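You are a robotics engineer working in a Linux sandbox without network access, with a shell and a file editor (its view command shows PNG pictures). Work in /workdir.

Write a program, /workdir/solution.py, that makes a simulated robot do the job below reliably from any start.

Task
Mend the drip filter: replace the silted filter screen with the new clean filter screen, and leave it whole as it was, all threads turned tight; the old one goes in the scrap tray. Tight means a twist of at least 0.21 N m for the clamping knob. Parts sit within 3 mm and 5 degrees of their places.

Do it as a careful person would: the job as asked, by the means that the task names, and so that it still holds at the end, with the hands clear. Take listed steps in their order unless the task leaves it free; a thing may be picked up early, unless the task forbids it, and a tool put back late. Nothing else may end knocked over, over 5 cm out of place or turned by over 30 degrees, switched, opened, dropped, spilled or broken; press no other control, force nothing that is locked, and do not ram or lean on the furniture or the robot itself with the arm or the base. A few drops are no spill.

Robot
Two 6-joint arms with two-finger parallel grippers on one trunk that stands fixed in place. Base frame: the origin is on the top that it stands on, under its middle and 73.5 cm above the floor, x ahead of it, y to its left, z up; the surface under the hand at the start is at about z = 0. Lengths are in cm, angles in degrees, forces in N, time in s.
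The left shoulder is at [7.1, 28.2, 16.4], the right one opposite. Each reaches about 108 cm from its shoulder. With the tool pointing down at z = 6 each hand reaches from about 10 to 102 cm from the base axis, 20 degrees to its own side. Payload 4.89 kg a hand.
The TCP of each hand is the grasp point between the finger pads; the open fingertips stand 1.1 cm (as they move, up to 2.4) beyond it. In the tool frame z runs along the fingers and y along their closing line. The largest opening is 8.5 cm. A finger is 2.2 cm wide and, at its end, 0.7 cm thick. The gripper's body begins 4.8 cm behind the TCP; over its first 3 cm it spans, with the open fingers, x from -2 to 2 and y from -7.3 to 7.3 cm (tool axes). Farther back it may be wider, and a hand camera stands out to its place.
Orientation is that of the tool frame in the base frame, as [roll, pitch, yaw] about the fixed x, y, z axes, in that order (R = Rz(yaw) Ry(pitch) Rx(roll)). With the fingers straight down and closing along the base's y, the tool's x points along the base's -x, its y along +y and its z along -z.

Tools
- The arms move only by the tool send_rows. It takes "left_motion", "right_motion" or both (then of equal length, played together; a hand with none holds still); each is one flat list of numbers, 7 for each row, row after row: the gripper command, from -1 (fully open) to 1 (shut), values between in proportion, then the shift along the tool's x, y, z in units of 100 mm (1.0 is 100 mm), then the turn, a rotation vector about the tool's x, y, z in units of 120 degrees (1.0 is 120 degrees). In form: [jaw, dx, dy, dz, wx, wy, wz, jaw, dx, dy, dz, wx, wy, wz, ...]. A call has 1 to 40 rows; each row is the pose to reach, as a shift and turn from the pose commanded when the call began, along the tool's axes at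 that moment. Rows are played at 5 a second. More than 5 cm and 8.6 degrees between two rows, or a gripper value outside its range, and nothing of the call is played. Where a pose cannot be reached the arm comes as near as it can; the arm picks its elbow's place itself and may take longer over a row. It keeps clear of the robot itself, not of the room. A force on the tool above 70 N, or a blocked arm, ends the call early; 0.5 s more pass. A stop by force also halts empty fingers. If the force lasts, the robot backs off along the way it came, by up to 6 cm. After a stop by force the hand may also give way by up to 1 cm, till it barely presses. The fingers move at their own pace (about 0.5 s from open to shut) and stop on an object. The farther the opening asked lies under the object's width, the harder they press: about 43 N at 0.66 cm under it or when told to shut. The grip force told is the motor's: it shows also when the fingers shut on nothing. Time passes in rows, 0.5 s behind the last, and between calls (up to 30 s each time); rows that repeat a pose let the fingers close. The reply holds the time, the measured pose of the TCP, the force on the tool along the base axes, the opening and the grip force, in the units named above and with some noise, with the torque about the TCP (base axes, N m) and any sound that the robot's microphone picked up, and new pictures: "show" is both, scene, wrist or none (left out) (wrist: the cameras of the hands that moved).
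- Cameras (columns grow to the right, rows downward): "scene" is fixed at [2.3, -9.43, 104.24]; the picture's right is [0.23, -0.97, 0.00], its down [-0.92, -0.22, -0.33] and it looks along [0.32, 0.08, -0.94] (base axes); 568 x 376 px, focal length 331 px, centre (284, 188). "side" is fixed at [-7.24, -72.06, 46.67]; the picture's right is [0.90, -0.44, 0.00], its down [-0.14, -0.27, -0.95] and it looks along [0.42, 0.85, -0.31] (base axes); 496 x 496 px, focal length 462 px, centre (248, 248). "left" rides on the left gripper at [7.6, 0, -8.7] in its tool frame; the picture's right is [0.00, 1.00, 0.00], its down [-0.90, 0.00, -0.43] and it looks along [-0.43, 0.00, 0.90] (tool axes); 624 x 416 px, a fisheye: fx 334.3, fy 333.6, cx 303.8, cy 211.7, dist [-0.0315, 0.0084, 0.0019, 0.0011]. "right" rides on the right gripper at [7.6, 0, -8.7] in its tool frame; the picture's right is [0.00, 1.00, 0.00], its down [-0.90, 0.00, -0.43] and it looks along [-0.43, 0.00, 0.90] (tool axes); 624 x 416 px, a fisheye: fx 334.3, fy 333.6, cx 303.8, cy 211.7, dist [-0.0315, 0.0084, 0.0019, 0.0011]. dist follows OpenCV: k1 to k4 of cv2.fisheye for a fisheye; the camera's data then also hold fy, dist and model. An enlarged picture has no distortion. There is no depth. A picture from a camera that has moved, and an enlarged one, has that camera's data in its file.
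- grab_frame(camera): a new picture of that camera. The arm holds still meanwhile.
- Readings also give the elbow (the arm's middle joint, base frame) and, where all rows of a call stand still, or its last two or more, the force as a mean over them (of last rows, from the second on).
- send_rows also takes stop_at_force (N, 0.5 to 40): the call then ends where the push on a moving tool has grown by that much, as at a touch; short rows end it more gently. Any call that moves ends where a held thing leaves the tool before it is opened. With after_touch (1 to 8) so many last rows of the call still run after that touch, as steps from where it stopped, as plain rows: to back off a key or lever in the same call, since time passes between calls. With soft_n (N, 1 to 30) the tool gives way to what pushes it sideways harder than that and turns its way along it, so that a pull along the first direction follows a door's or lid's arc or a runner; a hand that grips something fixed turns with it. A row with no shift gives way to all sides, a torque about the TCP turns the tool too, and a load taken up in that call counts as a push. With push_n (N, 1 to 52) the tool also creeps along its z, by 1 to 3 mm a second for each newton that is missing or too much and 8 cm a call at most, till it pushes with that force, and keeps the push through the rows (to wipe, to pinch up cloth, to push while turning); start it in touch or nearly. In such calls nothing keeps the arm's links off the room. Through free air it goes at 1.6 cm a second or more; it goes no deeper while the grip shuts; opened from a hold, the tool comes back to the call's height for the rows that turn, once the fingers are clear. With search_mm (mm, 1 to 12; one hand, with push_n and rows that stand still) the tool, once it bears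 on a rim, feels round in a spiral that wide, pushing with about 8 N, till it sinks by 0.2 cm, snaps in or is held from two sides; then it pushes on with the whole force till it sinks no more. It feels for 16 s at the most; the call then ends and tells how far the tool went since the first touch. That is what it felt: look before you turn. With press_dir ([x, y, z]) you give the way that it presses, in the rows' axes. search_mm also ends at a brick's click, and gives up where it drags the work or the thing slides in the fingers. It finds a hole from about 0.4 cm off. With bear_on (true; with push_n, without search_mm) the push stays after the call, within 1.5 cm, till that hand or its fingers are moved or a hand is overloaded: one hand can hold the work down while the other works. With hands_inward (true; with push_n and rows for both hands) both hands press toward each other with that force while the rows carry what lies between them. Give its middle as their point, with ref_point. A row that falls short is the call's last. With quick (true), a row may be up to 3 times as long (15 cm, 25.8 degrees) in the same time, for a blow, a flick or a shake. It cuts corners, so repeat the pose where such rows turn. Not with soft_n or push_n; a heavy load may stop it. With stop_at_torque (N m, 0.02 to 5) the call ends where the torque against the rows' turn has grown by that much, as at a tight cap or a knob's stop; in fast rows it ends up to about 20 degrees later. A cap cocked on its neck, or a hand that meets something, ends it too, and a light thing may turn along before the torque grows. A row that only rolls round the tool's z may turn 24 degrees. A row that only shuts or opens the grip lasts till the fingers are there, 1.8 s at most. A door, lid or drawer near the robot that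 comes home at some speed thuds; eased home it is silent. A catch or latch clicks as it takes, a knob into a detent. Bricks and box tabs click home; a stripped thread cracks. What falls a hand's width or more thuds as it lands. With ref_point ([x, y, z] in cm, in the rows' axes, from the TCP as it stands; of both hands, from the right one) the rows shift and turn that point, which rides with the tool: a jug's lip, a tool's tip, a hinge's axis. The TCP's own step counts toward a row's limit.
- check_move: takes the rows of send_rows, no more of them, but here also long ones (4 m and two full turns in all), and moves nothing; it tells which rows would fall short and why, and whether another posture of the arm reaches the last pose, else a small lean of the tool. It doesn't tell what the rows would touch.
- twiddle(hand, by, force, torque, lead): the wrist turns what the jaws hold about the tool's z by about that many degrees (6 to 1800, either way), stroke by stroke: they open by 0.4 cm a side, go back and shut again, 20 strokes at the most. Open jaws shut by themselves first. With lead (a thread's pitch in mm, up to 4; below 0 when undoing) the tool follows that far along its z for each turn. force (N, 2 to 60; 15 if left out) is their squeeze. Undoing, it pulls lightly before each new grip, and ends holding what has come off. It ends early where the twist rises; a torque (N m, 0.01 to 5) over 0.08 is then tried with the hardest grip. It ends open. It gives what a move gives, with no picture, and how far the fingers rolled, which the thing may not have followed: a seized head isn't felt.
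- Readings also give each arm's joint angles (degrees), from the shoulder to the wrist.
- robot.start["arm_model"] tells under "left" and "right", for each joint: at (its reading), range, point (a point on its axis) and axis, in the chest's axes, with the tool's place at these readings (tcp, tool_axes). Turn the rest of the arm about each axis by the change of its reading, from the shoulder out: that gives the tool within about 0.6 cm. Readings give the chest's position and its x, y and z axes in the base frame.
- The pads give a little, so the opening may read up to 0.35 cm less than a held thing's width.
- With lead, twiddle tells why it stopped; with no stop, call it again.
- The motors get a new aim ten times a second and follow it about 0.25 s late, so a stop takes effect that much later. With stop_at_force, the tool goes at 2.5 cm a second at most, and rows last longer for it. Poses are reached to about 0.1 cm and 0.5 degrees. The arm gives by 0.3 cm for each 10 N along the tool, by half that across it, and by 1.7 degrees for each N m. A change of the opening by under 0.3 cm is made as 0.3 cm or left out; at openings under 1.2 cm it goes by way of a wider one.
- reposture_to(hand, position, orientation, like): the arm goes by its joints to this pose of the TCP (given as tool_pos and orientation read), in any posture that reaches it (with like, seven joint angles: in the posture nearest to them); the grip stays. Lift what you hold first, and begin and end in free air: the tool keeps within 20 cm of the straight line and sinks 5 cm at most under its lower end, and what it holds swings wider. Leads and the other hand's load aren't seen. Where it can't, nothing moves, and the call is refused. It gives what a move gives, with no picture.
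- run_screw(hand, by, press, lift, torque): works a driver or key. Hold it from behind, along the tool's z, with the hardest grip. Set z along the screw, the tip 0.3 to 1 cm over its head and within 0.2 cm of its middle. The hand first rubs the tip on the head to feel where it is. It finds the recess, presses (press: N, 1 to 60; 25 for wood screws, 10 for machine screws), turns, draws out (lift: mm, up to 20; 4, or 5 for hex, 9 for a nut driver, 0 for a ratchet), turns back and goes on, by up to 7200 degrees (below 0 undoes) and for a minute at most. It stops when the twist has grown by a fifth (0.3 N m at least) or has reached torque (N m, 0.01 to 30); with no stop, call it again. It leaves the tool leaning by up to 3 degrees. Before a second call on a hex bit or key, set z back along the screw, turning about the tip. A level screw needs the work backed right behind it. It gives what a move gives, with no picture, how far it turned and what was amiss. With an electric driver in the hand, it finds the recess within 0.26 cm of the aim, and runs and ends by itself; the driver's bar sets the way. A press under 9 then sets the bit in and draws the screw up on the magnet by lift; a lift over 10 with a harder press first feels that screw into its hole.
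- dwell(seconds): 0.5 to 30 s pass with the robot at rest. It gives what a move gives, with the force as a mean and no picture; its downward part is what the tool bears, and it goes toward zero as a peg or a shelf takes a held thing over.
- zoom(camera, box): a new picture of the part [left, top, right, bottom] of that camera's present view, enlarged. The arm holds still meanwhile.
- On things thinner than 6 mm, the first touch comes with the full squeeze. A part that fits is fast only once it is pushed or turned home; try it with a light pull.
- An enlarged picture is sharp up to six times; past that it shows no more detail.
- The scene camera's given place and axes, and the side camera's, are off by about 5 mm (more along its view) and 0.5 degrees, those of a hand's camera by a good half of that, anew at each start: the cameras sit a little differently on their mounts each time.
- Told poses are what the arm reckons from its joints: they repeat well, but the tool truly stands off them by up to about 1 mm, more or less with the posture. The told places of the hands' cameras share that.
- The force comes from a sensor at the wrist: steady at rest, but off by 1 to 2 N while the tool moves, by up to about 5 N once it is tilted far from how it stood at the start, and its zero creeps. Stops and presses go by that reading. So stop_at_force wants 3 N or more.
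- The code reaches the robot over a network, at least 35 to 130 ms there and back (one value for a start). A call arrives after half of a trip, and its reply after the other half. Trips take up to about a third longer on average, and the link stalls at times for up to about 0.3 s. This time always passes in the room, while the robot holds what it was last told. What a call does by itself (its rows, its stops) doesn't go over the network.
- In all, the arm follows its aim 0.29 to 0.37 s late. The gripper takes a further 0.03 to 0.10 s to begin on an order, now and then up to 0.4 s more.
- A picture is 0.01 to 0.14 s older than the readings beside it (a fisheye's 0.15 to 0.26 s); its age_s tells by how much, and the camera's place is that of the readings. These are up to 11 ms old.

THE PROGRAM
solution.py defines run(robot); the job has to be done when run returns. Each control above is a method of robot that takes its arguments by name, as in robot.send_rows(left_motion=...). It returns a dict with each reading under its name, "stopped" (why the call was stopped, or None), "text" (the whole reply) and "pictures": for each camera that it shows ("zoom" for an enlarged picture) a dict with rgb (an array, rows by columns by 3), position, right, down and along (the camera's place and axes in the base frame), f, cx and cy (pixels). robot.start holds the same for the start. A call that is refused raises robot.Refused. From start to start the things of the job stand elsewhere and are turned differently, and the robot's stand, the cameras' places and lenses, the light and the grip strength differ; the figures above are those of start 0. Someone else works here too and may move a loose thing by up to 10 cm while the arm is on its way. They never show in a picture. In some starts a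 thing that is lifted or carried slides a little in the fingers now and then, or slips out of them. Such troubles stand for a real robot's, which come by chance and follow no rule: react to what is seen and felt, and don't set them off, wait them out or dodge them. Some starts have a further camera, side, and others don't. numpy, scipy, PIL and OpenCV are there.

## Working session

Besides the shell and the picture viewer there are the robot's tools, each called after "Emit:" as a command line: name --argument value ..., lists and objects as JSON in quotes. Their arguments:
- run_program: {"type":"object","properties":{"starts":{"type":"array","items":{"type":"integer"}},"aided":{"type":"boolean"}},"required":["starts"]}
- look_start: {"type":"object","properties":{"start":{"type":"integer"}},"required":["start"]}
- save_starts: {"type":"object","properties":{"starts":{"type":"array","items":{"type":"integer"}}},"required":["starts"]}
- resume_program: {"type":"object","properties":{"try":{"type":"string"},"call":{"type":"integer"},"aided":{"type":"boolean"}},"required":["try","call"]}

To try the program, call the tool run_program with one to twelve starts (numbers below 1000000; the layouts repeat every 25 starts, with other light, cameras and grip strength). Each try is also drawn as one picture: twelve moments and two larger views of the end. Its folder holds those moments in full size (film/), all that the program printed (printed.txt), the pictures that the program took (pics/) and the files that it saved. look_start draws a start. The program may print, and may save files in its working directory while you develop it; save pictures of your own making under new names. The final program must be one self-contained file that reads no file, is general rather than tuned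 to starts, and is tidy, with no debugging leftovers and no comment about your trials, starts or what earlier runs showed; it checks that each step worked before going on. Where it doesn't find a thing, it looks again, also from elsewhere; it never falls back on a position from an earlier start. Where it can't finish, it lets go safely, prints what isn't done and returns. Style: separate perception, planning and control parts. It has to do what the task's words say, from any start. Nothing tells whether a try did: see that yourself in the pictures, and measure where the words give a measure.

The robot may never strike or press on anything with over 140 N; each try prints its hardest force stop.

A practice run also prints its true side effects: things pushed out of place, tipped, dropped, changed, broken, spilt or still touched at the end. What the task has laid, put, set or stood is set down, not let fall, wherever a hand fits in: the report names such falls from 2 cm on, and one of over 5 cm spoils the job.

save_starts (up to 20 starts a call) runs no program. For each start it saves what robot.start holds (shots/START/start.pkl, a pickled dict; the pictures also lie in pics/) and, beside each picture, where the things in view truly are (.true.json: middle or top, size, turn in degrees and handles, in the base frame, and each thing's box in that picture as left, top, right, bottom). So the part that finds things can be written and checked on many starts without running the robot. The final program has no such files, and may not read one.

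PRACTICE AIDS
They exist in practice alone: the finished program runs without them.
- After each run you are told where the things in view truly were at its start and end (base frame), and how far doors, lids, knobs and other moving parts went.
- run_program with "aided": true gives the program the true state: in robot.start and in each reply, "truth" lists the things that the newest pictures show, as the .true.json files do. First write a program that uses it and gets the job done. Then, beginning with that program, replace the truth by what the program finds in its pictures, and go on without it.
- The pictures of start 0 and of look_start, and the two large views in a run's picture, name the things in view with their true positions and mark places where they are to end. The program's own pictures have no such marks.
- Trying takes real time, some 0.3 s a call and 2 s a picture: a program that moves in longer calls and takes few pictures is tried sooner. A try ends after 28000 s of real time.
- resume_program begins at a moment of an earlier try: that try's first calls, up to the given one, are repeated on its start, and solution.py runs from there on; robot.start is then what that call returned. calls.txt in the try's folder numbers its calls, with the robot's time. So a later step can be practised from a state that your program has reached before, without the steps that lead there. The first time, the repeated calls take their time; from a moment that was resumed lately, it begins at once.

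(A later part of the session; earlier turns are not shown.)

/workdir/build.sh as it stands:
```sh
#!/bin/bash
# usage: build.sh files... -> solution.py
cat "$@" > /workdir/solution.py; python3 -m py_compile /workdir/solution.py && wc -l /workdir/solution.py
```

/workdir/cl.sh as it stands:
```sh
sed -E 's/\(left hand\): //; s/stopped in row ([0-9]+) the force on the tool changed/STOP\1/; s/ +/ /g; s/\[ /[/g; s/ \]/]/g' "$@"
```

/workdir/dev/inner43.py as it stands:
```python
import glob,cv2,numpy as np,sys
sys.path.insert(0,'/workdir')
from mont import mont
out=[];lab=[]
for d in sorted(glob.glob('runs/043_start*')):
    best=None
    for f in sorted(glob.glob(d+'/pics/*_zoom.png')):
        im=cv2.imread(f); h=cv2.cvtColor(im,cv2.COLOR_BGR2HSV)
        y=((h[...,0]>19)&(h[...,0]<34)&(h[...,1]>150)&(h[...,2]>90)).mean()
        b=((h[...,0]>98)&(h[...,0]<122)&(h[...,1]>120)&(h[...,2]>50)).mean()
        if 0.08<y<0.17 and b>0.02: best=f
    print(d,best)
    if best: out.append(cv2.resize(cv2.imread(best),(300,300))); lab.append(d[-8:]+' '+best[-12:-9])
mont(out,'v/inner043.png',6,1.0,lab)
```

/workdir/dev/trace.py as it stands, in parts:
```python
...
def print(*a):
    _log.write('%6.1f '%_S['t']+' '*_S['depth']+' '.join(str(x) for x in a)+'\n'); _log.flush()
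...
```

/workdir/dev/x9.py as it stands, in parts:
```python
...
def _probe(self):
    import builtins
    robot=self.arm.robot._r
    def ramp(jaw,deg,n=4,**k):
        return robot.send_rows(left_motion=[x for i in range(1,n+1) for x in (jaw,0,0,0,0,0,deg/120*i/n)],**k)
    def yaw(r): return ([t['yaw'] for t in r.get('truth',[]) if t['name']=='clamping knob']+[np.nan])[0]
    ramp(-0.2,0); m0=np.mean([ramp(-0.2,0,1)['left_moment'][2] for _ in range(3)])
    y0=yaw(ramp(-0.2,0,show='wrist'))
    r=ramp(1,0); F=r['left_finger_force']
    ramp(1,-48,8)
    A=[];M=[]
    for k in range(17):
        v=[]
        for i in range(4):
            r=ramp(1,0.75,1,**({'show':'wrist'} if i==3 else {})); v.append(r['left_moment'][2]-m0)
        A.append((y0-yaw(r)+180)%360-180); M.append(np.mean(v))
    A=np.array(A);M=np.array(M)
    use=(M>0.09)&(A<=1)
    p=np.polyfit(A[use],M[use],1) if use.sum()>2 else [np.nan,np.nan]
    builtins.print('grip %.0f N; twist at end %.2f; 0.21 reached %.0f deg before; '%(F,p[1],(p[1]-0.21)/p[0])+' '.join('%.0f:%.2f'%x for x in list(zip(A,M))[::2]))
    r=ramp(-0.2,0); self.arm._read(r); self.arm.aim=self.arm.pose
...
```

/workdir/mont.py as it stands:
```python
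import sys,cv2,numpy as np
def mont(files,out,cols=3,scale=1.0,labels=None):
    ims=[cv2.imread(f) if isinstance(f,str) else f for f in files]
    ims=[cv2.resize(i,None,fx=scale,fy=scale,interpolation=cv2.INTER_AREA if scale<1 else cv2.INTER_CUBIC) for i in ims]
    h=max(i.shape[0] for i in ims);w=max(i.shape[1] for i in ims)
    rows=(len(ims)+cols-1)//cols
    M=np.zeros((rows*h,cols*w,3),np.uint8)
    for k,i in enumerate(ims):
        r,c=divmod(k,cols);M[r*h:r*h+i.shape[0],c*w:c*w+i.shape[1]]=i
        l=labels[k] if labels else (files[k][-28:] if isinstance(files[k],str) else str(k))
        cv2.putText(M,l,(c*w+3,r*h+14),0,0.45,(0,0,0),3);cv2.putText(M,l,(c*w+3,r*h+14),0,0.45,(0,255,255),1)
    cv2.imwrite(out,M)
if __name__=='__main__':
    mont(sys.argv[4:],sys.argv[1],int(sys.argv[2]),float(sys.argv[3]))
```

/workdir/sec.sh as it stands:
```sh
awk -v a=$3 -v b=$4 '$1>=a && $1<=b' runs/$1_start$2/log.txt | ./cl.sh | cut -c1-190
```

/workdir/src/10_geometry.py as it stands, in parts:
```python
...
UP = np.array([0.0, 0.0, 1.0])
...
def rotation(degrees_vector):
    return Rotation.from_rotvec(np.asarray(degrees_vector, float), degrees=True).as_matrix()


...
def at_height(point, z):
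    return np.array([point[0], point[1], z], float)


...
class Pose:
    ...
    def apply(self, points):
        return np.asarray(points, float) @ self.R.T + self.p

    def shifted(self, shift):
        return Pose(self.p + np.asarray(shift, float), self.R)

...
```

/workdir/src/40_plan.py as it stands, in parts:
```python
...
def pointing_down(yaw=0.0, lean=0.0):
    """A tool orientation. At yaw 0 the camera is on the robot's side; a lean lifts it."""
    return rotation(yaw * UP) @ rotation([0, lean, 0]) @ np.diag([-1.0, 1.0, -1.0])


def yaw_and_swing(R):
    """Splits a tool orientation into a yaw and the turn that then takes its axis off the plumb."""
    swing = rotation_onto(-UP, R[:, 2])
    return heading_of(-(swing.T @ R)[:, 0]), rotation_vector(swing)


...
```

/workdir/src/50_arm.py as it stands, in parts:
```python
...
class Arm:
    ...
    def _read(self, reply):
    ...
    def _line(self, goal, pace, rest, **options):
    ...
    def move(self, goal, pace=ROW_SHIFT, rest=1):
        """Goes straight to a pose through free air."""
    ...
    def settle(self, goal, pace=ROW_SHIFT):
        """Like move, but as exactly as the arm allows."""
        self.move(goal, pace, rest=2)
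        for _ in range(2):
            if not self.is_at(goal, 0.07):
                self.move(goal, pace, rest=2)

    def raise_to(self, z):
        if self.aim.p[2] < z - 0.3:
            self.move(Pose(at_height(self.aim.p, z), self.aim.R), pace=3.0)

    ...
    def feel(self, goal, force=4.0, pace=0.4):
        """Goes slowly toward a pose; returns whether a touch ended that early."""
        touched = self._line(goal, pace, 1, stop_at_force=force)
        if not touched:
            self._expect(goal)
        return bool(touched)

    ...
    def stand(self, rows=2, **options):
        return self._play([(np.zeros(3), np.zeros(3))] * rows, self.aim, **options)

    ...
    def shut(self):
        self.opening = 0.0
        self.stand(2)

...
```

View /workdir/v/end50.png

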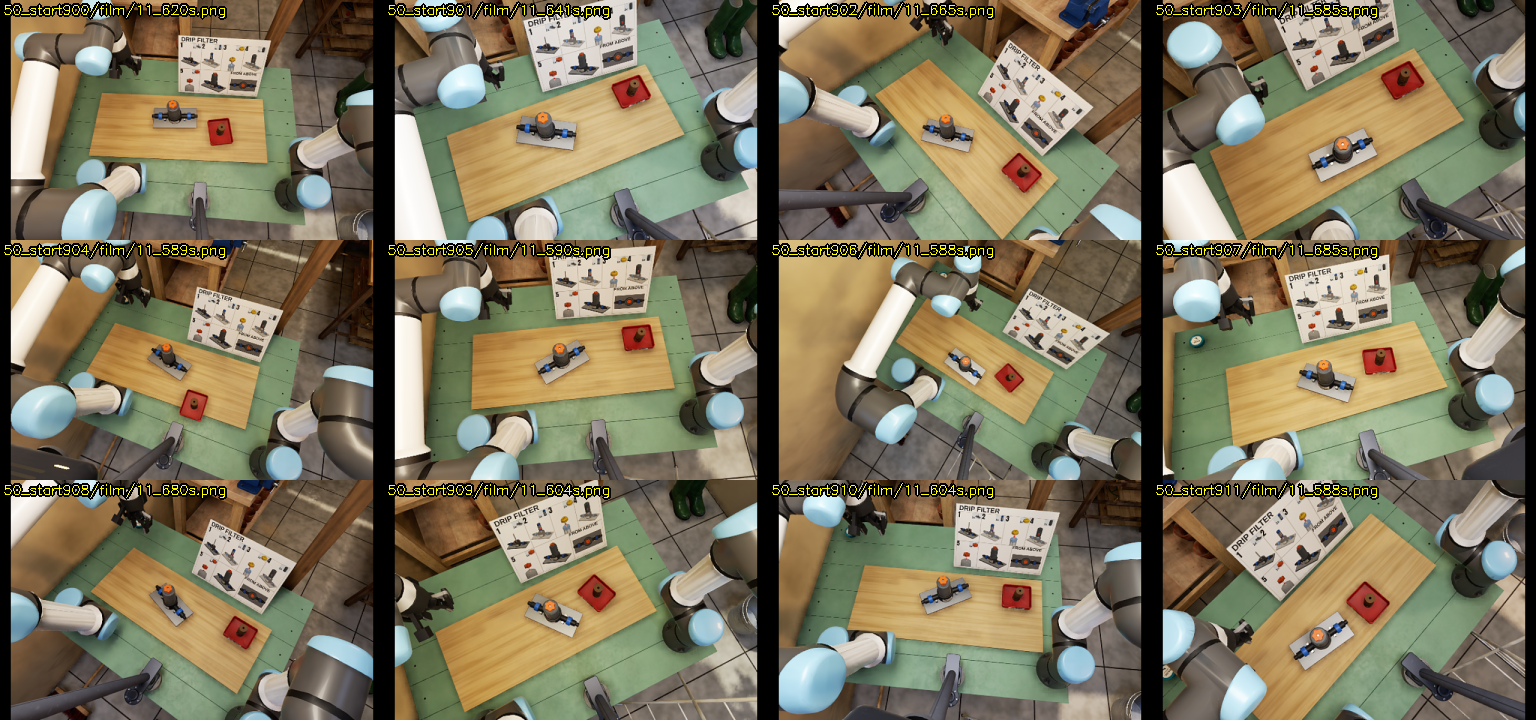

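```bash
cd /workdir; sed 's/043/050/g' dev/inner43.py > dev/inner50.py; python3 dev/inner50.py >/dev/null; sed 's/ramp(1,-48,8)/ramp(1,-62,10)/; s/range(17)/range(22)/' dev/x9.py > dev/x15.py; ./build.sh src/*.py dev/trace.py dev/x15.py
```

```text
1946 /workdir/solution.py
```

View /workdir/v/inner050.png

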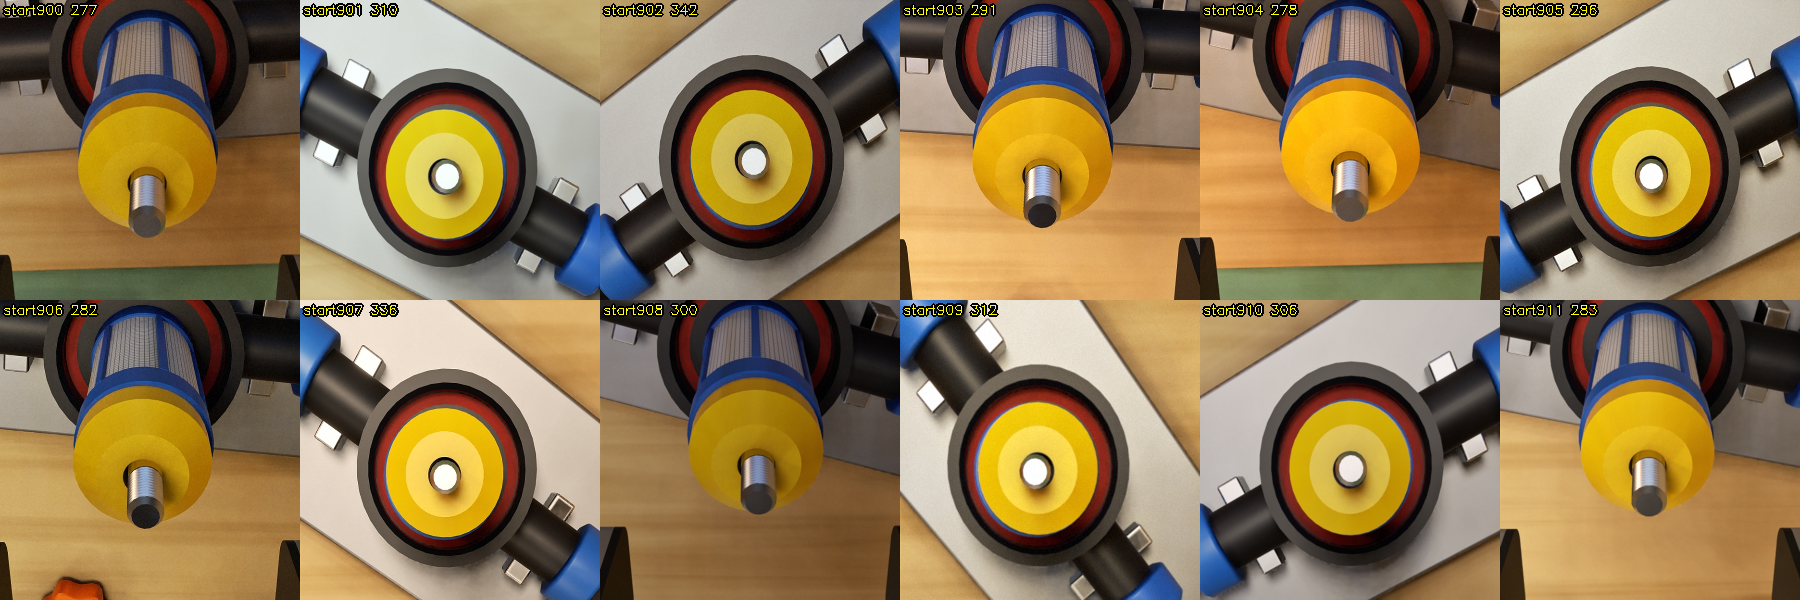

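Emit:
run_program --starts '[903,907,909,910,12,17,20,23]' --aided true

```text
start 903: the program ran to its end; ended at 657 s after 459 calls; force stops 0; side effects: none; picture: runs/051_start903/film.png
truly, at the start (base frame, cm): filter head middle [26.5, 12.3, 9.4], turned -94.0 degrees; clean filter screen middle [20.8, -11.0, 4.9], turned -18.0 degrees; filter housing middle [26.5, 12.3, 11.6], turned -94.0 degrees; clamping knob middle [26.5, 12.3, 17.5], turned -94.0 degrees; filter scrap top [39.6, -21.2, 1.3], turned -91.0 degrees; drip filter leaflet middle [64.5, -9.1, 13.3], turned -89.0 degrees; scrap tray middle [39.6, -21.2, 2.2], turned -91.0 degrees; filter parts board middle [33.3, 9.9, 0.5], turned -91.0 degrees; basil seed tin lid middle [66.0, 59.2, 1.8], turned 95.0 degrees
truly, at the end (base frame, cm): filter head middle [26.4, 12.3, 9.4], turned -95.0 degrees; clean filter screen middle [26.4, 12.3, 10.4], turned -19.0 degrees; filter housing middle [26.5, 12.3, 11.5], turned -95.0 degrees; clamping knob middle [26.4, 12.3, 17.5], turned -123.0 degrees; silted filter screen middle [39.5, -21.2, 5.3], turned -93.0 degrees; filter scrap top [39.6, -21.2, 1.3], turned -91.0 degrees; filter parts board middle [33.3, 9.9, 0.5], turned -91.0 degrees
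grip 30 N; twist at end 0.52; 0.21 reached 22 deg before; -43:0.02 -37:0.07 -31:0.12 -25:0.16 -20:0.18 -15:0.35 -10:0.40 -4:0.51 -1:0.52 1:0.45 2:0.47

start 907: the program ran to its end; ended at 722 s after 467 calls; force stops 0; side effects: none; picture: runs/051_start907/film.png
truly, at the start (base frame, cm): filter head middle [31.8, 8.4, 9.4], turned -124.0 degrees; clean filter screen middle [18.9, -13.4, 4.9], turned -45.0 degrees; filter housing middle [31.8, 8.4, 11.6], turned -124.0 degrees; clamping knob middle [31.8, 8.4, 17.5], turned -124.0 degrees; filter scrap top [35.2, -15.1, 1.3], turned -99.0 degrees; drip filter leaflet middle [62.8, -6.5, 13.3], turned -90.0 degrees; scrap tray middle [35.2, -15.1, 2.2], turned -99.0 degrees
truly, at the end (base frame, cm): filter head middle [31.8, 8.3, 9.4], turned -124.0 degrees; clean filter screen middle [31.8, 8.3, 10.4], turned -45.0 degrees; filter housing middle [31.8, 8.4, 11.5], turned -116.0 degrees; clamping knob middle [31.8, 8.3, 17.5], turned -141.0 degrees; silted filter screen middle [35.1, -15.3, 5.3], turned -125.0 degrees; filter scrap top [35.2, -15.1, 1.3], turned -99.0 degrees
grip 36 N; twist at end 0.55; 0.21 reached 23 deg before; -56:0.02 -50:0.03 -43:0.04 -38:0.09 -31:0.13 -26:0.13 -20:0.11 -15:0.41 -10:0.32 -5:0.33 -1:0.70

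start 909: the program ran to its end; ended at 795 s after 531 calls; force stops 0; side effects: none; picture: runs/051_start909/film.png
truly, at the start (base frame, cm): filter head middle [35.6, 2.1, 9.4], turned -140.0 degrees; clean filter screen middle [21.1, -16.3, 4.9], turned 127.0 degrees; filter housing middle [35.6, 2.1, 11.6], turned -140.0 degrees; clamping knob middle [35.6, 2.1, 17.5], turned -140.0 degrees; filter scrap top [36.4, -18.1, 1.3], turned -159.0 degrees; drip filter leaflet middle [64.3, -11.8, 13.3], turned -90.0 degrees; scrap tray middle [36.4, -18.1, 2.2], turned -159.0 degrees; filter parts board middle [34.4, 5.5, 0.5], turned -88.0 degrees
truly, at the end (base frame, cm): filter head middle [35.6, 2.1, 9.4], turned -140.0 degrees; clean filter screen middle [35.7, 2.1, 10.4], turned 128.0 degrees; filter housing middle [35.6, 2.2, 11.5], turned -139.0 degrees; clamping knob middle [35.6, 2.1, 17.5], turned -153.0 degrees; silted filter screen middle [36.3, -18.2, 5.3], turned -134.0 degrees; filter scrap top [36.3, -18.1, 1.3], turned -159.0 degrees
grip 39 N; twist at end 0.58; 0.21 reached 24 deg before; -55:0.06 -49:0.06 -43:0.06 -37:0.09 -31:0.13 -25:0.19 -20:0.20 -15:0.25 -10:0.42 -4:0.52 0:0.70

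start 910: the program ran to its end; ended at 725 s after 496 calls; force stops 0; side effects: none; picture: runs/051_start910/film.png
truly, at the start (base frame, cm): filter head middle [34.8, 6.7, 9.4], turned -63.0 degrees; clean filter screen middle [18.9, -9.1, 4.9], turned -1.0 degrees; filter housing middle [34.8, 6.7, 11.6], turned -63.0 degrees; clamping knob middle [34.8, 6.7, 17.5], turned -63.0 degrees; filter scrap top [36.8, -25.8, 1.3], turned -91.0 degrees; drip filter leaflet middle [60.0, -16.7, 13.3], turned -92.0 degrees; scrap tray middle [36.8, -25.8, 2.2], turned -91.0 degrees
truly, at the end (base frame, cm): filter head middle [34.8, 6.8, 9.4], turned -63.0 degrees; clean filter screen middle [34.8, 6.8, 10.4], turned -1.0 degrees; filter housing middle [34.8, 6.8, 11.5], turned -63.0 degrees; clamping knob middle [34.8, 6.8, 17.5], turned -145.0 degrees; silted filter screen middle [36.8, -25.8, 5.3], turned -62.0 degrees; filter scrap top [36.8, -25.8, 1.3], turned -91.0 degrees
grip 40 N; twist at end 0.59; 0.21 reached 24 deg before; -56:0.01 -49:0.02 -43:0.06 -37:0.10 -32:0.13 -26:0.15 -21:0.21 -15:0.20 -10:0.29 -5:0.38 -1:0.76

start 12: the program ran to its end; ended at 709 s after 463 calls; force stops 0; side effects: none; picture: runs/051_start12/film.png
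truly, at the start (base frame, cm): filter head middle [33.0, 11.6, 9.4], turned -76.0 degrees; clean filter screen middle [19.0, -7.0, 4.9], turned -29.0 degrees; filter housing middle [33.0, 11.6, 11.6], turned -76.0 degrees; clamping knob middle [33.0, 11.6, 17.5], turned -76.0 degrees; filter scrap top [37.4, -25.5, 1.3], turned -95.0 degrees; drip filter leaflet middle [64.3, -6.8, 13.3], turned -90.0 degrees; scrap tray middle [37.4, -25.5, 2.2], turned -95.0 degrees; basil seed tin lid middle [66.0, 59.2, 1.8], turned 95.0 degrees; basil seed tin middle [66.0, 59.2, 1.0], turned 95.0 degrees
truly, at the end (base frame, cm): filter head middle [33.1, 11.7, 9.4], turned -78.0 degrees; clean filter screen middle [33.1, 11.6, 10.4], turned -31.0 degrees; filter housing middle [33.1, 11.7, 11.5], turned -78.0 degrees; clamping knob middle [33.1, 11.7, 17.5], turned -86.0 degrees; silted filter screen middle [37.4, -25.6, 5.3], turned -76.0 degrees; filter scrap top [37.4, -25.5, 1.3], turned -95.0 degrees
grip 39 N; twist at end 0.50; 0.21 reached 21 deg before; -57:0.03 -51:0.03 -45:0.03 -39:0.06 -33:0.10 -27:0.16 -21:0.17 -16:0.17 -10:0.34 -5:0.33 1:0.63

start 17: the program ran to its end; ended at 693 s after 451 calls; force stops 0; side effects: none; picture: runs/051_start17/film.png
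truly, at the start (base frame, cm): filter head middle [24.8, 21.8, 9.4], turned -108.0 degrees; clean filter screen middle [15.2, -2.2, 4.9], turned 124.0 degrees; filter housing middle [24.8, 21.8, 11.6], turned -108.0 degrees; clamping knob middle [24.8, 21.8, 17.5], turned -108.0 degrees; filter scrap top [36.8, -18.5, 1.3], turned -91.0 degrees; filter parts board middle [30.3, 12.6, 0.5], turned -91.0 degrees; drip filter leaflet middle [59.3, -11.8, 13.3], turned -90.0 degrees; scrap tray middle [36.8, -18.5, 2.2], turned -91.0 degrees; basil seed tin lid middle [61.0, 54.2, 1.8], turned 95.0 degrees; basil seed tin middle [61.0, 54.2, 1.0], turned 95.0 degrees
truly, at the end (base frame, cm): filter head middle [24.7, 21.9, 9.4], turned -108.0 degrees; clean filter screen middle [24.7, 21.9, 10.4], turned 124.0 degrees; filter housing middle [24.8, 21.9, 11.5], turned -112.0 degrees; clamping knob middle [24.7, 21.9, 17.5], turned -124.0 degrees; silted filter screen middle [36.8, -18.5, 5.3], turned -100.0 degrees; filter scrap top [36.8, -18.5, 1.3], turned -91.0 degrees; filter parts board middle [30.3, 12.6, 0.5], turned -91.0 degrees
grip 40 N; twist at end 0.38; 0.21 reached 20 deg before; -57:0.02 -50:0.03 -44:0.02 -38:0.09 -32:0.10 -27:0.16 -21:0.23 -16:0.06 -10:0.33 -4:0.06 1:0.66

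start 20: the program ran to its end; ended at 717 s after 461 calls; force stops 0; side effects: none; picture: runs/051_start20/film.png
truly, at the start (base frame, cm): filter head middle [34.3, 19.5, 9.4], turned -101.0 degrees; clean filter screen middle [33.0, 0.5, 4.9], turned 178.0 degrees; filter housing middle [34.3, 19.5, 11.6], turned -101.0 degrees; clamping knob middle [34.3, 19.5, 17.5], turned -101.0 degrees; filter scrap top [41.5, -12.5, 1.3], turned -88.0 degrees; drip filter leaflet middle [63.8, -9.0, 13.3], turned -92.0 degrees; scrap tray middle [41.5, -12.5, 2.2], turned -88.0 degrees
truly, at the end (base frame, cm): filter head middle [34.3, 19.5, 9.4], turned -101.0 degrees; clean filter screen middle [34.4, 19.5, 10.4], turned 179.0 degrees; filter housing middle [34.4, 19.6, 11.5], turned -107.0 degrees; clamping knob middle [34.3, 19.5, 17.5], turned -126.0 degrees; silted filter screen middle [41.4, -12.6, 5.3], turned -88.0 degrees; filter scrap top [41.5, -12.4, 1.3], turned -88.0 degrees; filter parts board middle [33.1, 18.2, 0.5], turned -88.0 degrees
grip 45 N; twist at end 0.49; 0.21 reached 23 deg before; -55:0.04 -49:0.04 -43:0.05 -37:0.08 -31:0.15 -25:0.17 -20:0.26 -15:0.23 -9:0.47 -4:0.45 1:0.69

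start 23: the program ran to its end; ended at 355 s after 221 calls; force stops 0; side effects: none; picture: runs/051_start23/film.png
truly, at the start (base frame, cm): filter head middle [36.9, 21.0, 9.4], turned -43.0 degrees; clean filter screen middle [28.1, 3.4, 4.9], turned -58.0 degrees; filter housing middle [36.9, 21.0, 11.6], turned -43.0 degrees; clamping knob middle [36.9, 21.0, 17.5], turned -43.0 degrees; filter scrap top [41.9, -16.1, 1.3], turned -89.0 degrees; basil seed tin lid middle [66.0, 59.2, 1.8], turned 95.0 degrees; basil seed tin middle [66.0, 59.2, 1.0], turned 95.0 degrees; drip filter leaflet middle [64.3, -6.8, 13.3], turned -90.0 degrees; filter parts board middle [34.3, 14.8, 0.5], turned -89.0 degrees; scrap tray middle [41.9, -16.1, 2.2], turned -89.0 degrees
truly, at the end (base frame, cm): filter head middle [36.9, 21.0, 9.4], turned -43.0 degrees; clean filter screen middle [28.1, 3.4, 4.9], turned -58.0 degrees; filter housing middle [36.9, 21.0, 11.6], turned -43.0 degrees; clamping knob middle [42.2, 25.9, 1.7], turned -115.0 degrees; filter scrap top [41.9, -16.1, 1.3], turned -89.0 degrees; filter parts board middle [34.3, 14.7, 0.5], turned -89.0 degrees
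```

```bash
cd /workdir; cp dev/solution_050.py solution.py; ./sec.sh 051 23 130 400 | head -90
```

```text
 135.9 shut_on w 3.24 F [0.3 0.4 -0.3]
 139.7 stroke [36.9 21.07 20.02] F [-0.8 3.5 0.4] M [0.25 -0.02 -0.03]
 141.0 stop: row 3 the force [36.9, 21.07, 20.03] [-0.3, -0.2, -1.0] [0.07, -0.02, -0.03] 3.16
 151.7 shut_on w 3.24 F [0.4 0.4 -0.5]
 155.5 stroke [36.95 21.09 20.14] F [0.2 0. -0.9] M [0.03 0.02 0.]
 160.0 fit_held #13 clamping knob 0.83 moved [-0.02 -0. -0.01] swing 0.1 tilt 0.1 err [0.03 0.06 0.02] true tilt 0
 164.2 stop: row 9 the held t [45.34, 28.04, 22.55] [0.1, 0.3, -0.7] [-0.04, 0.01, 0.01] 0.0
 164.2 While trying to take off the clamping knob: the part slipped out of the fingers.
 164.2 recover
 169.1 pick_up clamping knob
 174.2 find_plan #14 (array([36.8 , 21.15, 0.]), 138)
 174.2 sightings #14 clamping knob [42.1 25.9 1.7] [35.7 -17.1 2.6] true [42.2, 25.9, 1.7]
 186.1 fit_anyhow #17 clamping knob 0.80 ev 187 col 1.00 [42.26 26.03 1.69] tilt 0.4 hd -161 err [0.06 0.13 -0.01] true tilt 0
 203.0 fit_near #18 clamping knob 0.94 [42.26 25.99 1.72] tilt 0.6 err [0.06 0.09 0.02] true tilt 0
 206.8 stop: row 7 the force [42.9, 25.94, 4.39] [-0.4, -0.2, 1.2] [0.05, -0.01, -0.05] 5.24
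 206.8 While trying to take off the clamping knob: the fingers met something at the clamping knob.
 206.8 recover
 210.4 pick_up clamping knob
 213.3 fit_near #19 clamping knob 0.87 [42.25 26.05 1.74] tilt 0.8 err [0.05 0.15 0.04] true tilt 0
 219.2 fit_near #20 clamping knob 0.94 [42.25 25.95 1.72] tilt 0.5 err [0.05 0.05 0.02] true tilt 0
 223.0 stop: row 7 the force [42.89, 25.93, 4.38] [0.4, 0.3, 0.6] [-0.04, 0.07, 0.01] 5.24
 223.0 While trying to take off the clamping knob: the fingers met something at the clamping knob.
 223.0 recover
 226.5 pick_up clamping knob
 229.5 fit_near #21 clamping knob 0.88 [42.25 26.04 1.78] tilt 1.0 err [0.05 0.14 0.08] true tilt 0
 236.5 fit_near #22 clamping knob 0.93 [42.25 25.98 1.7] tilt 1.6 err [0.05 0.08 0.] true tilt 0
 240.3 stop: row 7 the force [42.92, 25.96, 4.37] [0.0, 0.4, 1.0] [-0.03, 0.02, 0.0] 5.24
 240.3 While trying to take off the clamping knob: the fingers met something at the clamping knob.
 240.3 recover
 243.9 pick_up clamping knob
 248.2 fit_near #23 clamping knob 0.87 [42.24 26.02 1.78] tilt 1.1 err [0.04 0.12 0.08] true tilt 0
 253.9 fit_near #24 clamping knob 0.93 [42.27 26.01 1.72] tilt 1.6 err [0.07 0.11 0.02] true tilt 0
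 257.7 stop: row 7 the force [42.93, 26.01, 4.37] [0.1, -0.3, 0.8] [0.06, 0.01, -0.04] 5.24
 257.7 While trying to take off the clamping knob: the fingers met something at the clamping knob.
 257.7 recover
 261.2 pick_up clamping knob
 265.5 fit_near #25 clamping knob 0.87 [42.24 26.04 1.73] tilt 0.9 err [0.04 0.14 0.03] true tilt 0
 271.3 fit_near #26 clamping knob 0.92 [42.25 25.97 1.7] tilt 1.0 err [0.05 0.07 0.] true tilt 0
 275.2 stop: row 7 the force [42.88, 25.89, 4.36] [0.2, 0.0, 0.2] [0.02, 0.07, -0.01] 5.24
 275.2 While trying to take off the clamping knob: the fingers met something at the clamping knob.
 275.2 recover
 278.7 pick_up clamping knob
 281.7 fit_near #27 clamping knob 0.87 [42.25 26.03 1.72] tilt 0.7 err [0.05 0.13 0.02] true tilt 0
 287.4 fit_near #28 clamping knob 0.94 [42.26 25.97 1.7] tilt 0.4 err [0.06 0.07 -0.] true tilt 0
 294.0 stop: row 7 the force [42.95, 25.9, 4.39] [-0.2, 0.1, 1.1] [0.0, -0.04, -0.02] 5.24
 294.0 While trying to take off the clamping knob: the fingers met something at the clamping knob.
 294.0 recover
 297.7 pick_up clamping knob
 300.7 fit_near #29 clamping knob 0.87 [42.25 26.02 1.73] tilt 0.9 err [0.05 0.12 0.03] true tilt 0
 306.3 fit_near #30 clamping knob 0.93 [42.26 26.01 1.7] tilt 1.2 err [0.06 0.11 0.] true tilt 0
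 310.1 stop: row 7 the force [42.95, 26.0, 4.39] [0.3, 0.0, 1.0] [0.02, 0.06, -0.03] 5.24
 310.1 While trying to take off the clamping knob: the fingers met something at the clamping knob.
 310.1 recover
 313.9 pick_up clamping knob
 316.9 fit_near #31 clamping knob 0.86 [42.26 26.05 1.77] tilt 0.9 err [0.06 0.15 0.07] true tilt 0
 322.5 fit_near #32 clamping knob 0.93 [42.25 25.99 1.71] tilt 1.2 err [0.05 0.09 0.01] true tilt 0
 326.4 stop: row 7 the force [42.89, 25.98, 4.38] [0.1, 0.5, 1.1] [-0.03, 0.01, 0.0] 5.24
 326.4 While trying to take off the clamping knob: the fingers met something at the clamping knob.
 326.4 recover
 329.9 pick_up clamping knob
 335.6 fit_near #33 clamping knob 0.88 [42.25 26.05 1.79] tilt 0.9 err [0.05 0.15 0.09] true tilt 0
 344.2 fit_near #34 clamping knob 0.93 [42.26 26. 1.69] tilt 1.3 err [0.06 0.1 -0.01] true tilt 0
 348.1 stop: row 7 the force [42.93, 25.95, 4.39] [0.2, 0.4, 0.8] [-0.02, 0.06, 0.0] 5.24
 348.1 While trying to take off the clamping knob: the fingers met something at the clamping knob.
 348.1 recover
 354.8 Not done: take off the clamping knob; take off the housing; take off the pressure cone; put the silted screen in the scrap tray; fit the clean screen; fit the pressure cone; fit the h
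```

View /workdir/runs/051_start23/film.png

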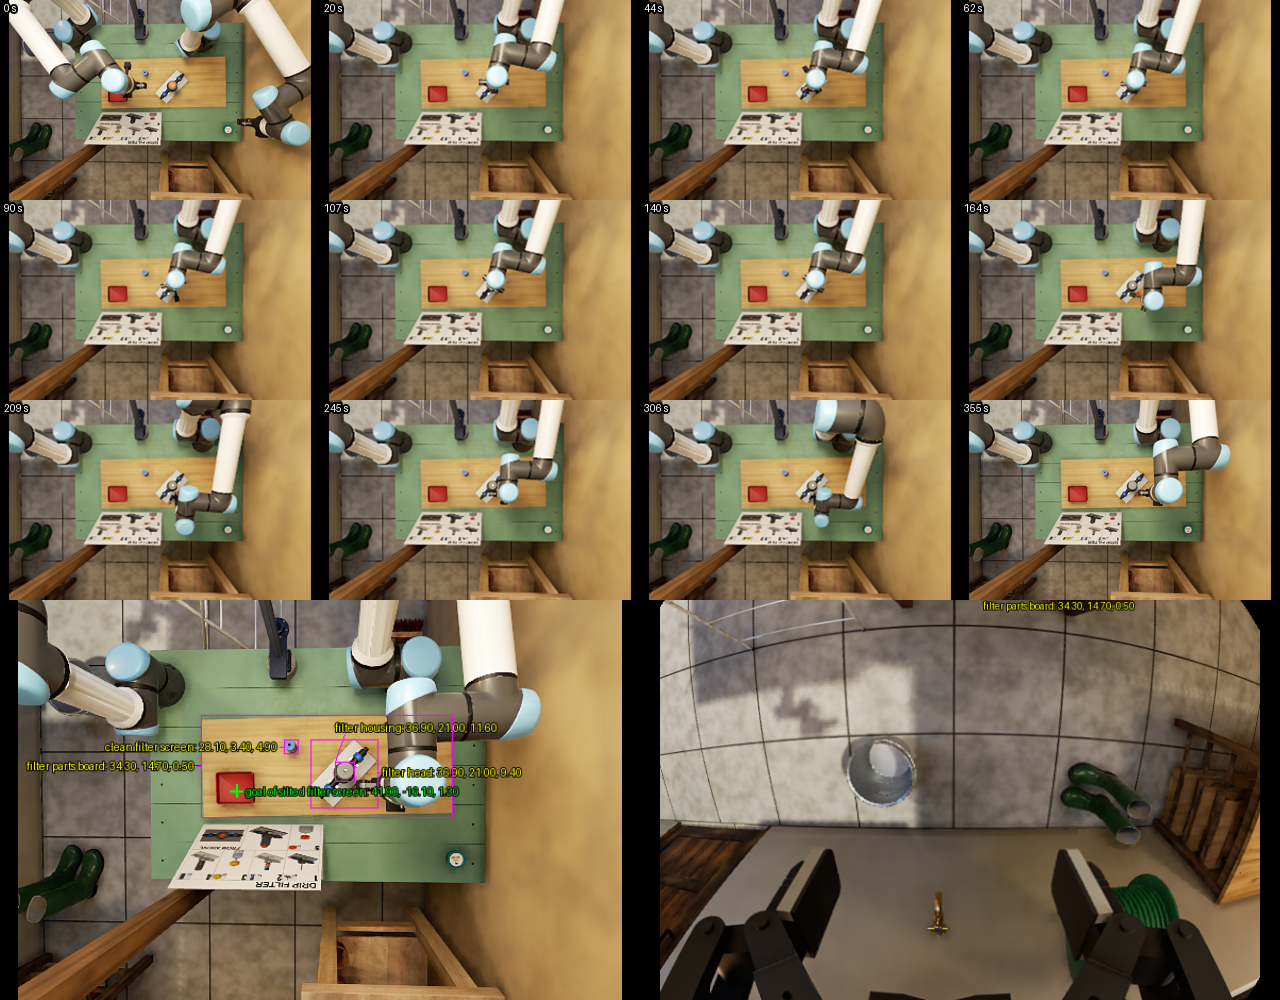

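```bash
cd /workdir; awk '$2>200 && $2<212' runs/051_start23/calls.txt; grep -n "class Trouble" -A22 src/10_geometry.py; cat > dev/x16.py <<'EOF'


def run(robot):
    np.set_printoptions(precision=2, suppress=True, linewidth=200)
    class A(Arm):
        def __init__(s, robot, side):
            s.robot, s.side = robot, side
            s._read(robot.start); s.aim = s.pose; s.opening = s.width
    a = A(robot, "left")
    print(a.pose.p, yaw_and_swing(a.pose.R), a.width)
    a._line(a.aim.shifted(0.3 * UP), 0.3, 2)
    F0 = np.mean([(a.stand(2), a.force)[1] for _ in range(3)], axis=0)
    M0 = np.mean([(a.stand(2), a.moment)[1] for _ in range(3)], axis=0)
    for k in range(8):
        a._line(a.aim.shifted(-0.1 * UP), 0.3, 2)
        F, M = np.mean([(a.stand(1), a.force - F0, a.moment - M0)[1:] for _ in range(4)], axis=0)
        print(a.pose.p, "F", F, "M", M, "tool F", a.pose.R.T @ F, "foot", a.pose.R.T @ (np.cross(F, M) / (F @ F) * 100))
        if np.linalg.norm(F) > 12:
            break
    robot.grab_frame(camera="left")
    robot.zoom(camera="scene", box=[230, 120, 410, 240])
    try:
        robot.grab_frame(camera="side")
    except robot.Refused:
        pass
EOF
./build.sh src/*.py dev/x16.py
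```

```text
108 201.7 s send_rows
109 203.0 s send_rows
110 203.1 s zoom
111 204.7 s send_rows
112 206.8 s send_rows
113 209.2 s send_rows
114 210.4 s send_rows
24:class Trouble(Exception):
25-    """A step that did not work."""
26-
27-
28-class OutOfReach(Trouble):
29-    """The arm cannot take a pose."""
30-
31-    def __init__(self, pose, why=None):
32-        super().__init__(f"the hand cannot get to {np.round(pose.p, 1)} that way" + (f": {why}" if why else ""))
33-        self.pose = pose
34-
35-
36-class Slipped(Trouble):
37-    """The held part has left the fingers."""
38-
39-
40-def unit(v):
41-    v = np.asarray(v, float)
42-    return v / np.maximum(np.linalg.norm(v, axis=-1, keepdims=True), 1e-9)
43-
44-
45-def rotation(degrees_vector):
46-    return Rotation.from_rotvec(np.asarray(degrees_vector, float), degrees=True).as_matrix()
1879 /workdir/solution.py
```

Emit:
resume_program --try "051_start23" --call 112 --aided true

```text
start 23: the program ran to its end; ended at 258 s after 50 calls; force stops 0; side effects: filter head is still touched; picture: runs/052_start23/film.png
truly, at the start (base frame, cm): filter head middle [36.9, 21.0, 9.4], turned -43.0 degrees; clean filter screen middle [28.1, 3.4, 4.9], turned -58.0 degrees; filter housing middle [36.9, 21.0, 11.6], turned -43.0 degrees; clamping knob middle [36.9, 21.0, 17.5], turned -43.0 degrees; filter scrap top [41.9, -16.1, 1.3], turned -89.0 degrees; basil seed tin lid middle [66.0, 59.2, 1.8], turned 95.0 degrees; basil seed tin middle [66.0, 59.2, 1.0], turned 95.0 degrees; drip filter leaflet middle [64.3, -6.8, 13.3], turned -90.0 degrees; filter parts board middle [34.3, 14.8, 0.5], turned -89.0 degrees; scrap tray middle [41.9, -16.1, 2.2], turned -89.0 degrees
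truly, at the end (base frame, cm): filter head middle [36.9, 21.0, 9.4], turned -43.0 degrees; clean filter screen middle [28.1, 3.4, 4.9], turned -58.0 degrees; filter housing middle [36.9, 21.0, 11.6], turned -43.0 degrees; clamping knob middle [42.2, 25.9, 1.7], turned -115.0 degrees; filter scrap top [41.9, -16.1, 1.3], turned -89.0 degrees; filter parts board middle [34.3, 14.8, 0.5], turned -89.0 degrees; drip filter leaflet middle [64.3, -6.8, 13.3], turned -90.0 degrees; basil seed tin lid middle [66.0, 59.2, 1.8], turned 95.0 degrees; scrap tray middle [41.9, -16.1, 2.2], turned -89.0 degrees
[42.93 25.93  4.39] (-3.950134351945802, array([ 1.75, 27.95,  0.  ])) 5.24
[42.9  25.94  4.58] F [-0.15 -0.11 -0.44] M [ 0.03  0.03 -0.01] tool F [-0.08 -0.12  0.46] foot [-6.29 -5.67 -2.59]
[42.9  25.93  4.49] F [ 0.25 -0.26 -0.77] M [ 0.04  0.1  -0.02] tool F [-0.6  -0.24  0.55] foot [-7.52 -2.66 -9.28]
[42.9  25.91  4.39] F [ 0.05  0.04 -0.54] M [-0.    0.09  0.  ] tool F [-0.3   0.05  0.46] foot [-12.91   1.52  -8.52]
[42.91 25.91  4.38] F [-0.82  0.07  2.18] M [-0.04  0.08 -0.04] tool F [ 1.76  0.   -1.54] foot [ 2.19 -2.3   2.5 ]
[42.91 25.91  4.36] F [-1.55  0.44  5.31] M [-0.17  0.12 -0.04] tool F [ 3.89  0.3  -3.94] foot [ 1.46 -3.29  1.19]
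[42.88 25.91  4.33] F [-2.6  -0.33  8.51] M [-0.25  0.12 -0.08] tool F [ 6.27 -0.6  -6.29] foot [ 0.71 -3.    0.99]
[42.88 25.87  4.3 ] F [-3.27 -0.98 11.36] M [-0.35  0.21 -0.09] tool F [ 8.16 -1.36 -8.5 ] foot [ 0.87 -3.1   1.33]
[42.89 25.91  4.3 ] F [-3.08 -1.71 12.26] M [-0.38  0.21 -0.13] tool F [ 8.36 -2.1  -9.4 ] foot [ 0.66 -3.19  1.3 ]
```

```bash
cd /workdir; ls runs/052_start23/pics | tail; grep -h "sightings" runs/*/log.txt | grep -E "knob|cone" | sed 's/.*#[0-9]* //; s/\[.*true/true/' | awk '{print $1,$2,$NF}' | sort | uniq -c | sort -k1nr | head -30; grep -n "PLATE_TOP" src/*.py
```

```text
192_left.json
192_left.png
193_zoom.json
193_zoom.png
194_side.json
194_side.png
     94 clamping knob 1.7]
     45 clamping knob -72.7]
     41 clamping knob 0.8]
     30 pressure cone 1.7]
      7 clamping knob 2.2]
      7 pressure cone 15.2]
      6 clamping knob 2.5]
      5 clamping knob 1.6]
      5 clamping knob 17.5]
      5 clamping knob 17.8]
      5 pressure cone 2.5]
      3 clamping knob 2.1]
      1 clamping knob 18.2]
src/10_geometry.py:208:BOARD_TOP, PLATE_TOP, TRAY_FLOOR, TRAY_RIM = 0.9, 1.4, 1.3, 3.4
src/30_things.py:63:    ("pale", 0.6, grid(np.linspace(-9.8, 9.8, 9), mirrored([3.8, 4.9]), PLATE_TOP)),
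src/40_plan.py:170:                Solid.standing(self.head, PLATE_HALF, PLATE_TOP),
src/40_plan.py:299:            turned = resting_on(at_height(self.bench.board.p, PLATE_TOP), part, hold, pointing_down(0, lean_for(hold)))
```

```bash
cd /workdir; python3 mont.py v/t52.png 3 1.0 runs/052_start23/pics/19[234]*.png; grep -H "sightings" runs/*/log.txt | grep -E "knob|cone" | grep -E "2\.[125]\]$" | sed 's/sightings.*true//' | cut -c1-90
```

```text
runs/010_start0/log.txt: 616.1  sightings #71 clamping knob 0.53[ 31.9 -11.6   2.1] 0.41[3
runs/010_start0/log.txt: 627.2  sightings #74 clamping knob 0.55[ 31.6 -11.    2.1] 0.55[ 
runs/010_start0/log.txt: 636.0  sightings #77 clamping knob 0.48[33.5 -8.7  2.1] 0.47[43.2
runs/010_start0/log.txt: 646.9  sightings #80 clamping knob 0.53[ 33.1 -15.1   1.7] 0.53[ 
runs/010_start0/log.txt: 658.3  sightings #84 clamping knob 0.55[ 31.7 -11.    2.1] 0.55[ 
runs/010_start0/log.txt: 671.0  sightings #87 clamping knob 0.48[33.5 -8.6  2.1] 0.46[43.2
runs/010_start0/log.txt: 696.8  sightings #94 clamping knob 0.55[ 31.7 -11.    2.1] 0.55[ 
runs/010_start0/log.txt: 744.5  sightings #107 clamping knob 0.47[33.5 -8.6  2.1] 0.47[33.
runs/010_start17/log.txt: 632.7  sightings #72 clamping knob 0.24[ 31.1 -12.3   2.1] 0.19[
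runs/010_start17/log.txt: 651.2  sightings #76 clamping knob 0.23[ 31.1 -12.3   2.1] 0.23[
runs/017_start3/log.txt: 144.0   [46.7, 7.1, 2.5]
runs/018_start14/log.txt: 159.3   [38.1, -4.3, 2.5]
runs/018_start17/log.txt: 619.0   [34.0, 0.2, 2.5]
runs/018_start18/log.txt: 160.4   [26.0, 1.3, 2.5]
runs/018_start21/log.txt: 340.4   [25.7, -6.5, 2.5]
runs/021_start1/log.txt: 164.6   [36.6, -21.3, 2.5]
runs/021_start21/log.txt: 381.5   [25.1, -7.7, 2.5]
runs/022_start1/log.txt: 168.0   [32.7, -9.2, 2.5]
runs/022_start12/log.txt: 648.5   [43.9, 15.6, 2.5]
runs/022_start13/log.txt: 662.7  [39.9, -19.4, 2.5]
runs/022_start7/log.txt: 248.4   [28.8, -7.4, 2.5]
```

View /workdir/v/t52.png

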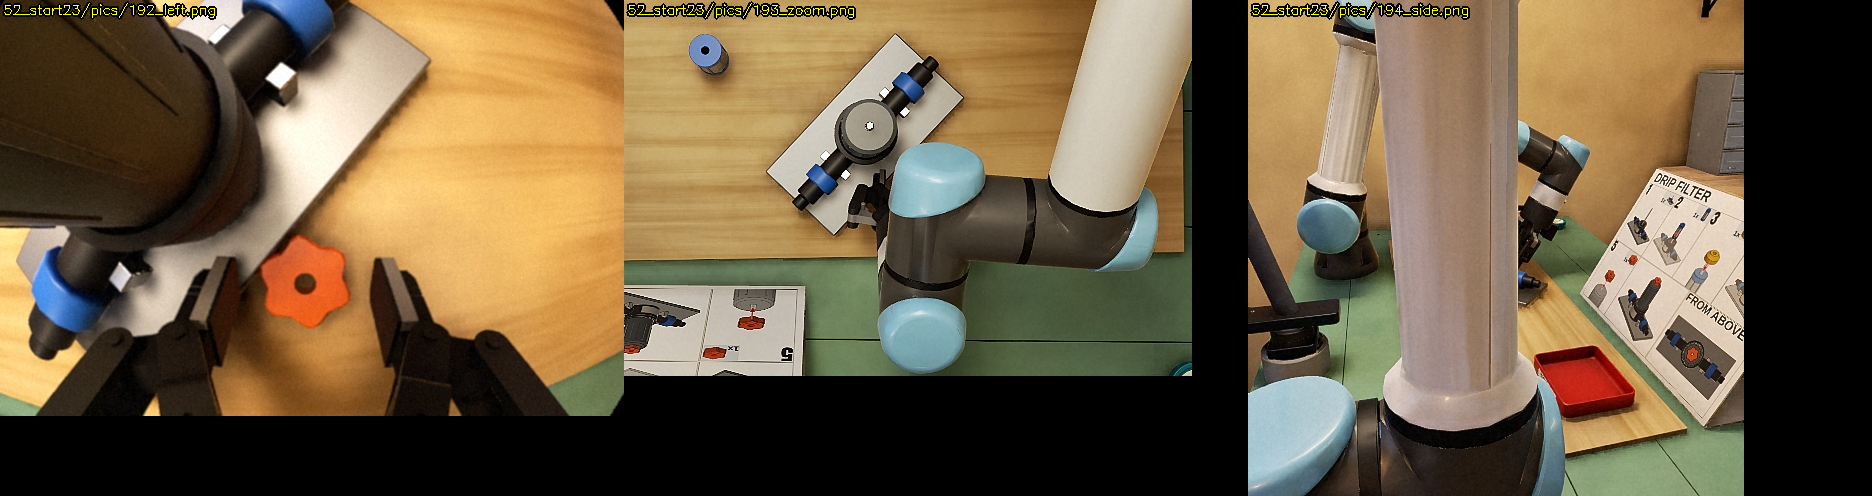

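```bash
cd /workdir; cat > dev/x17.py <<'EOF'


def run(robot):
    np.set_printoptions(precision=2, suppress=True, linewidth=200)
    class A(Arm):
        def __init__(s, robot, side):
            s.robot, s.side = robot, side
            s._read(robot.start); s.aim = s.pose; s.opening = s.width
    a = A(robot, "left")
    head = Pose(np.array([36.9, 21.0, 0]), rotation(-43 * UP))
    tray = Pose(np.array([41.9, -16.1, 0]), rotation(-89 * UP))
    a.raise_to(24)
    a.shut()
    def touch(name, p, yaw, z0=7):
        R = pointing_down(yaw)
        a.move(Pose(at_height(p, 24), R)); a.settle(Pose(at_height(p, z0), R))
        a.feel(Pose(at_height(p, 2), R), force=3, pace=0.1)
        print(name, a.pose.p, a.force)
        a.raise_to(24)
    touch("board", np.array([46, 30, 0]), 47)
    touch("plate", head.apply([9, 4.2, 0]), 47)
    touch("plate", head.apply([-9, 4.2, 0]), 47)
    touch("plate 5.6", head.apply([-9, 6.3, 0]), 47)
    touch("plate 5.8", head.apply([-9, 6.9, 0]), 47)
    touch("table", np.array([56, 32, 0]), 0)
    touch("tray floor", tray.apply([0, 0, 0]), 0)
    touch("tray rim", tray.apply([0, 5.2, 0]), 0, 8)
    for t in robot.grab_frame(camera="scene")["truth"]:
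        print({k: t[k] for k in t if k not in ("box",)})
EOF
./build.sh src/*.py dev/x17.py
```

```text
1883 /workdir/solution.py
```

Emit:
resume_program --try "051_start23" --call 112 --aided true

```text
start 23: the program ran to its end; ended at 337 s after 47 calls; force stops 0; side effects: none; picture: runs/053_start23/film.png
truly, at the start (base frame, cm): filter head middle [36.9, 21.0, 9.4], turned -43.0 degrees; clean filter screen middle [28.1, 3.4, 4.9], turned -58.0 degrees; filter housing middle [36.9, 21.0, 11.6], turned -43.0 degrees; clamping knob middle [36.9, 21.0, 17.5], turned -43.0 degrees; filter scrap top [41.9, -16.1, 1.3], turned -89.0 degrees; basil seed tin lid middle [66.0, 59.2, 1.8], turned 95.0 degrees; basil seed tin middle [66.0, 59.2, 1.0], turned 95.0 degrees; drip filter leaflet middle [64.3, -6.8, 13.3], turned -90.0 degrees; filter parts board middle [34.3, 14.8, 0.5], turned -89.0 degrees; scrap tray middle [41.9, -16.1, 2.2], turned -89.0 degrees
truly, at the end (base frame, cm): filter head middle [36.9, 21.0, 9.4], turned -43.0 degrees; clean filter screen middle [28.1, 3.4, 4.9], turned -58.0 degrees; filter housing middle [36.9, 21.0, 11.6], turned -43.0 degrees; clamping knob middle [42.2, 25.9, 1.7], turned -115.0 degrees; filter scrap top [41.9, -16.1, 1.3], turned -89.0 degrees; scrap tray middle [41.9, -16.1, 2.2], turned -89.0 degrees; drip filter leaflet middle [64.3, -6.8, 13.3], turned -90.0 degrees; filter parts board middle [34.3, 14.7, 0.5], turned -89.0 degrees
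board [46.02 30.    3.26] [0.  0.9 0.2]
plate [46.41 17.96  4.47] [0.2 0.9 0.1]
plate [33.15 30.24  4.48] [0.  0.4 0. ]
plate 5.6 [34.66 31.74  4.48] [0.5 0.1 0.6]
plate 5.8 [35.05 32.13  3.28] [ 0.8  0.4 -0.1]
table [56.03 31.97  2.37] [0.6 0.3 0. ]
tray floor [ 41.89 -16.12   3.62] [0.2 0.3 0. ]
tray rim [ 47.09 -16.03   5.75] [-0.2  0.5  0. ]
{'name': 'filter head', 'centre': [36.9, 21.0, 9.4], 'size': [22.8, 11.0, 17.0], 'yaw': -43.0, 'tilt': 0, 'foot_top_z': [0.9, 17.9]}
{'name': 'clean filter screen', 'centre': [28.1, 3.4, 4.9], 'size': [3.3, 3.3, 8.0], 'yaw': -58.0, 'tilt': 0, 'foot_top_z': [0.9, 8.9]}
{'name': 'filter housing', 'centre': [36.9, 21.0, 11.6], 'size': [5.5, 5.5, 10.3], 'yaw': -43.0, 'tilt': 0, 'foot_top_z': [6.4, 16.7]}
{'name': 'clamping knob', 'centre': [42.2, 25.9, 1.7], 'size': [3.2, 3.2, 1.6], 'yaw': -115.0, 'tilt': 0, 'foot_top_z': [0.9, 2.5]}
{'name': 'filter scrap', 'top': [41.9, -16.1, 1.3], 'size': [12.4, 10.4], 'yaw': -89.0}
{'name': 'scrap tray', 'centre': [41.9, -16.1, 2.2], 'size': [13.0, 11.0, 2.5], 'yaw': -89.0, 'tilt': 0, 'foot_top_z': [0.9, 3.4]}
{'name': 'drip filter leaflet', 'centre': [64.3, -6.8, 13.3], 'size': [42.0, 19.3, 26.5], 'yaw': -90.0, 'tilt': 0, 'foot_top_z': [0.0, 26.5]}
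{'name': 'filter parts board', 'centre': [34.3, 14.7, 0.5], 'size': [86.0, 34.0, 0.9], 'yaw': -89.0, 'tilt': 0, 'foot_top_z': [0.0, 0.9]}
```

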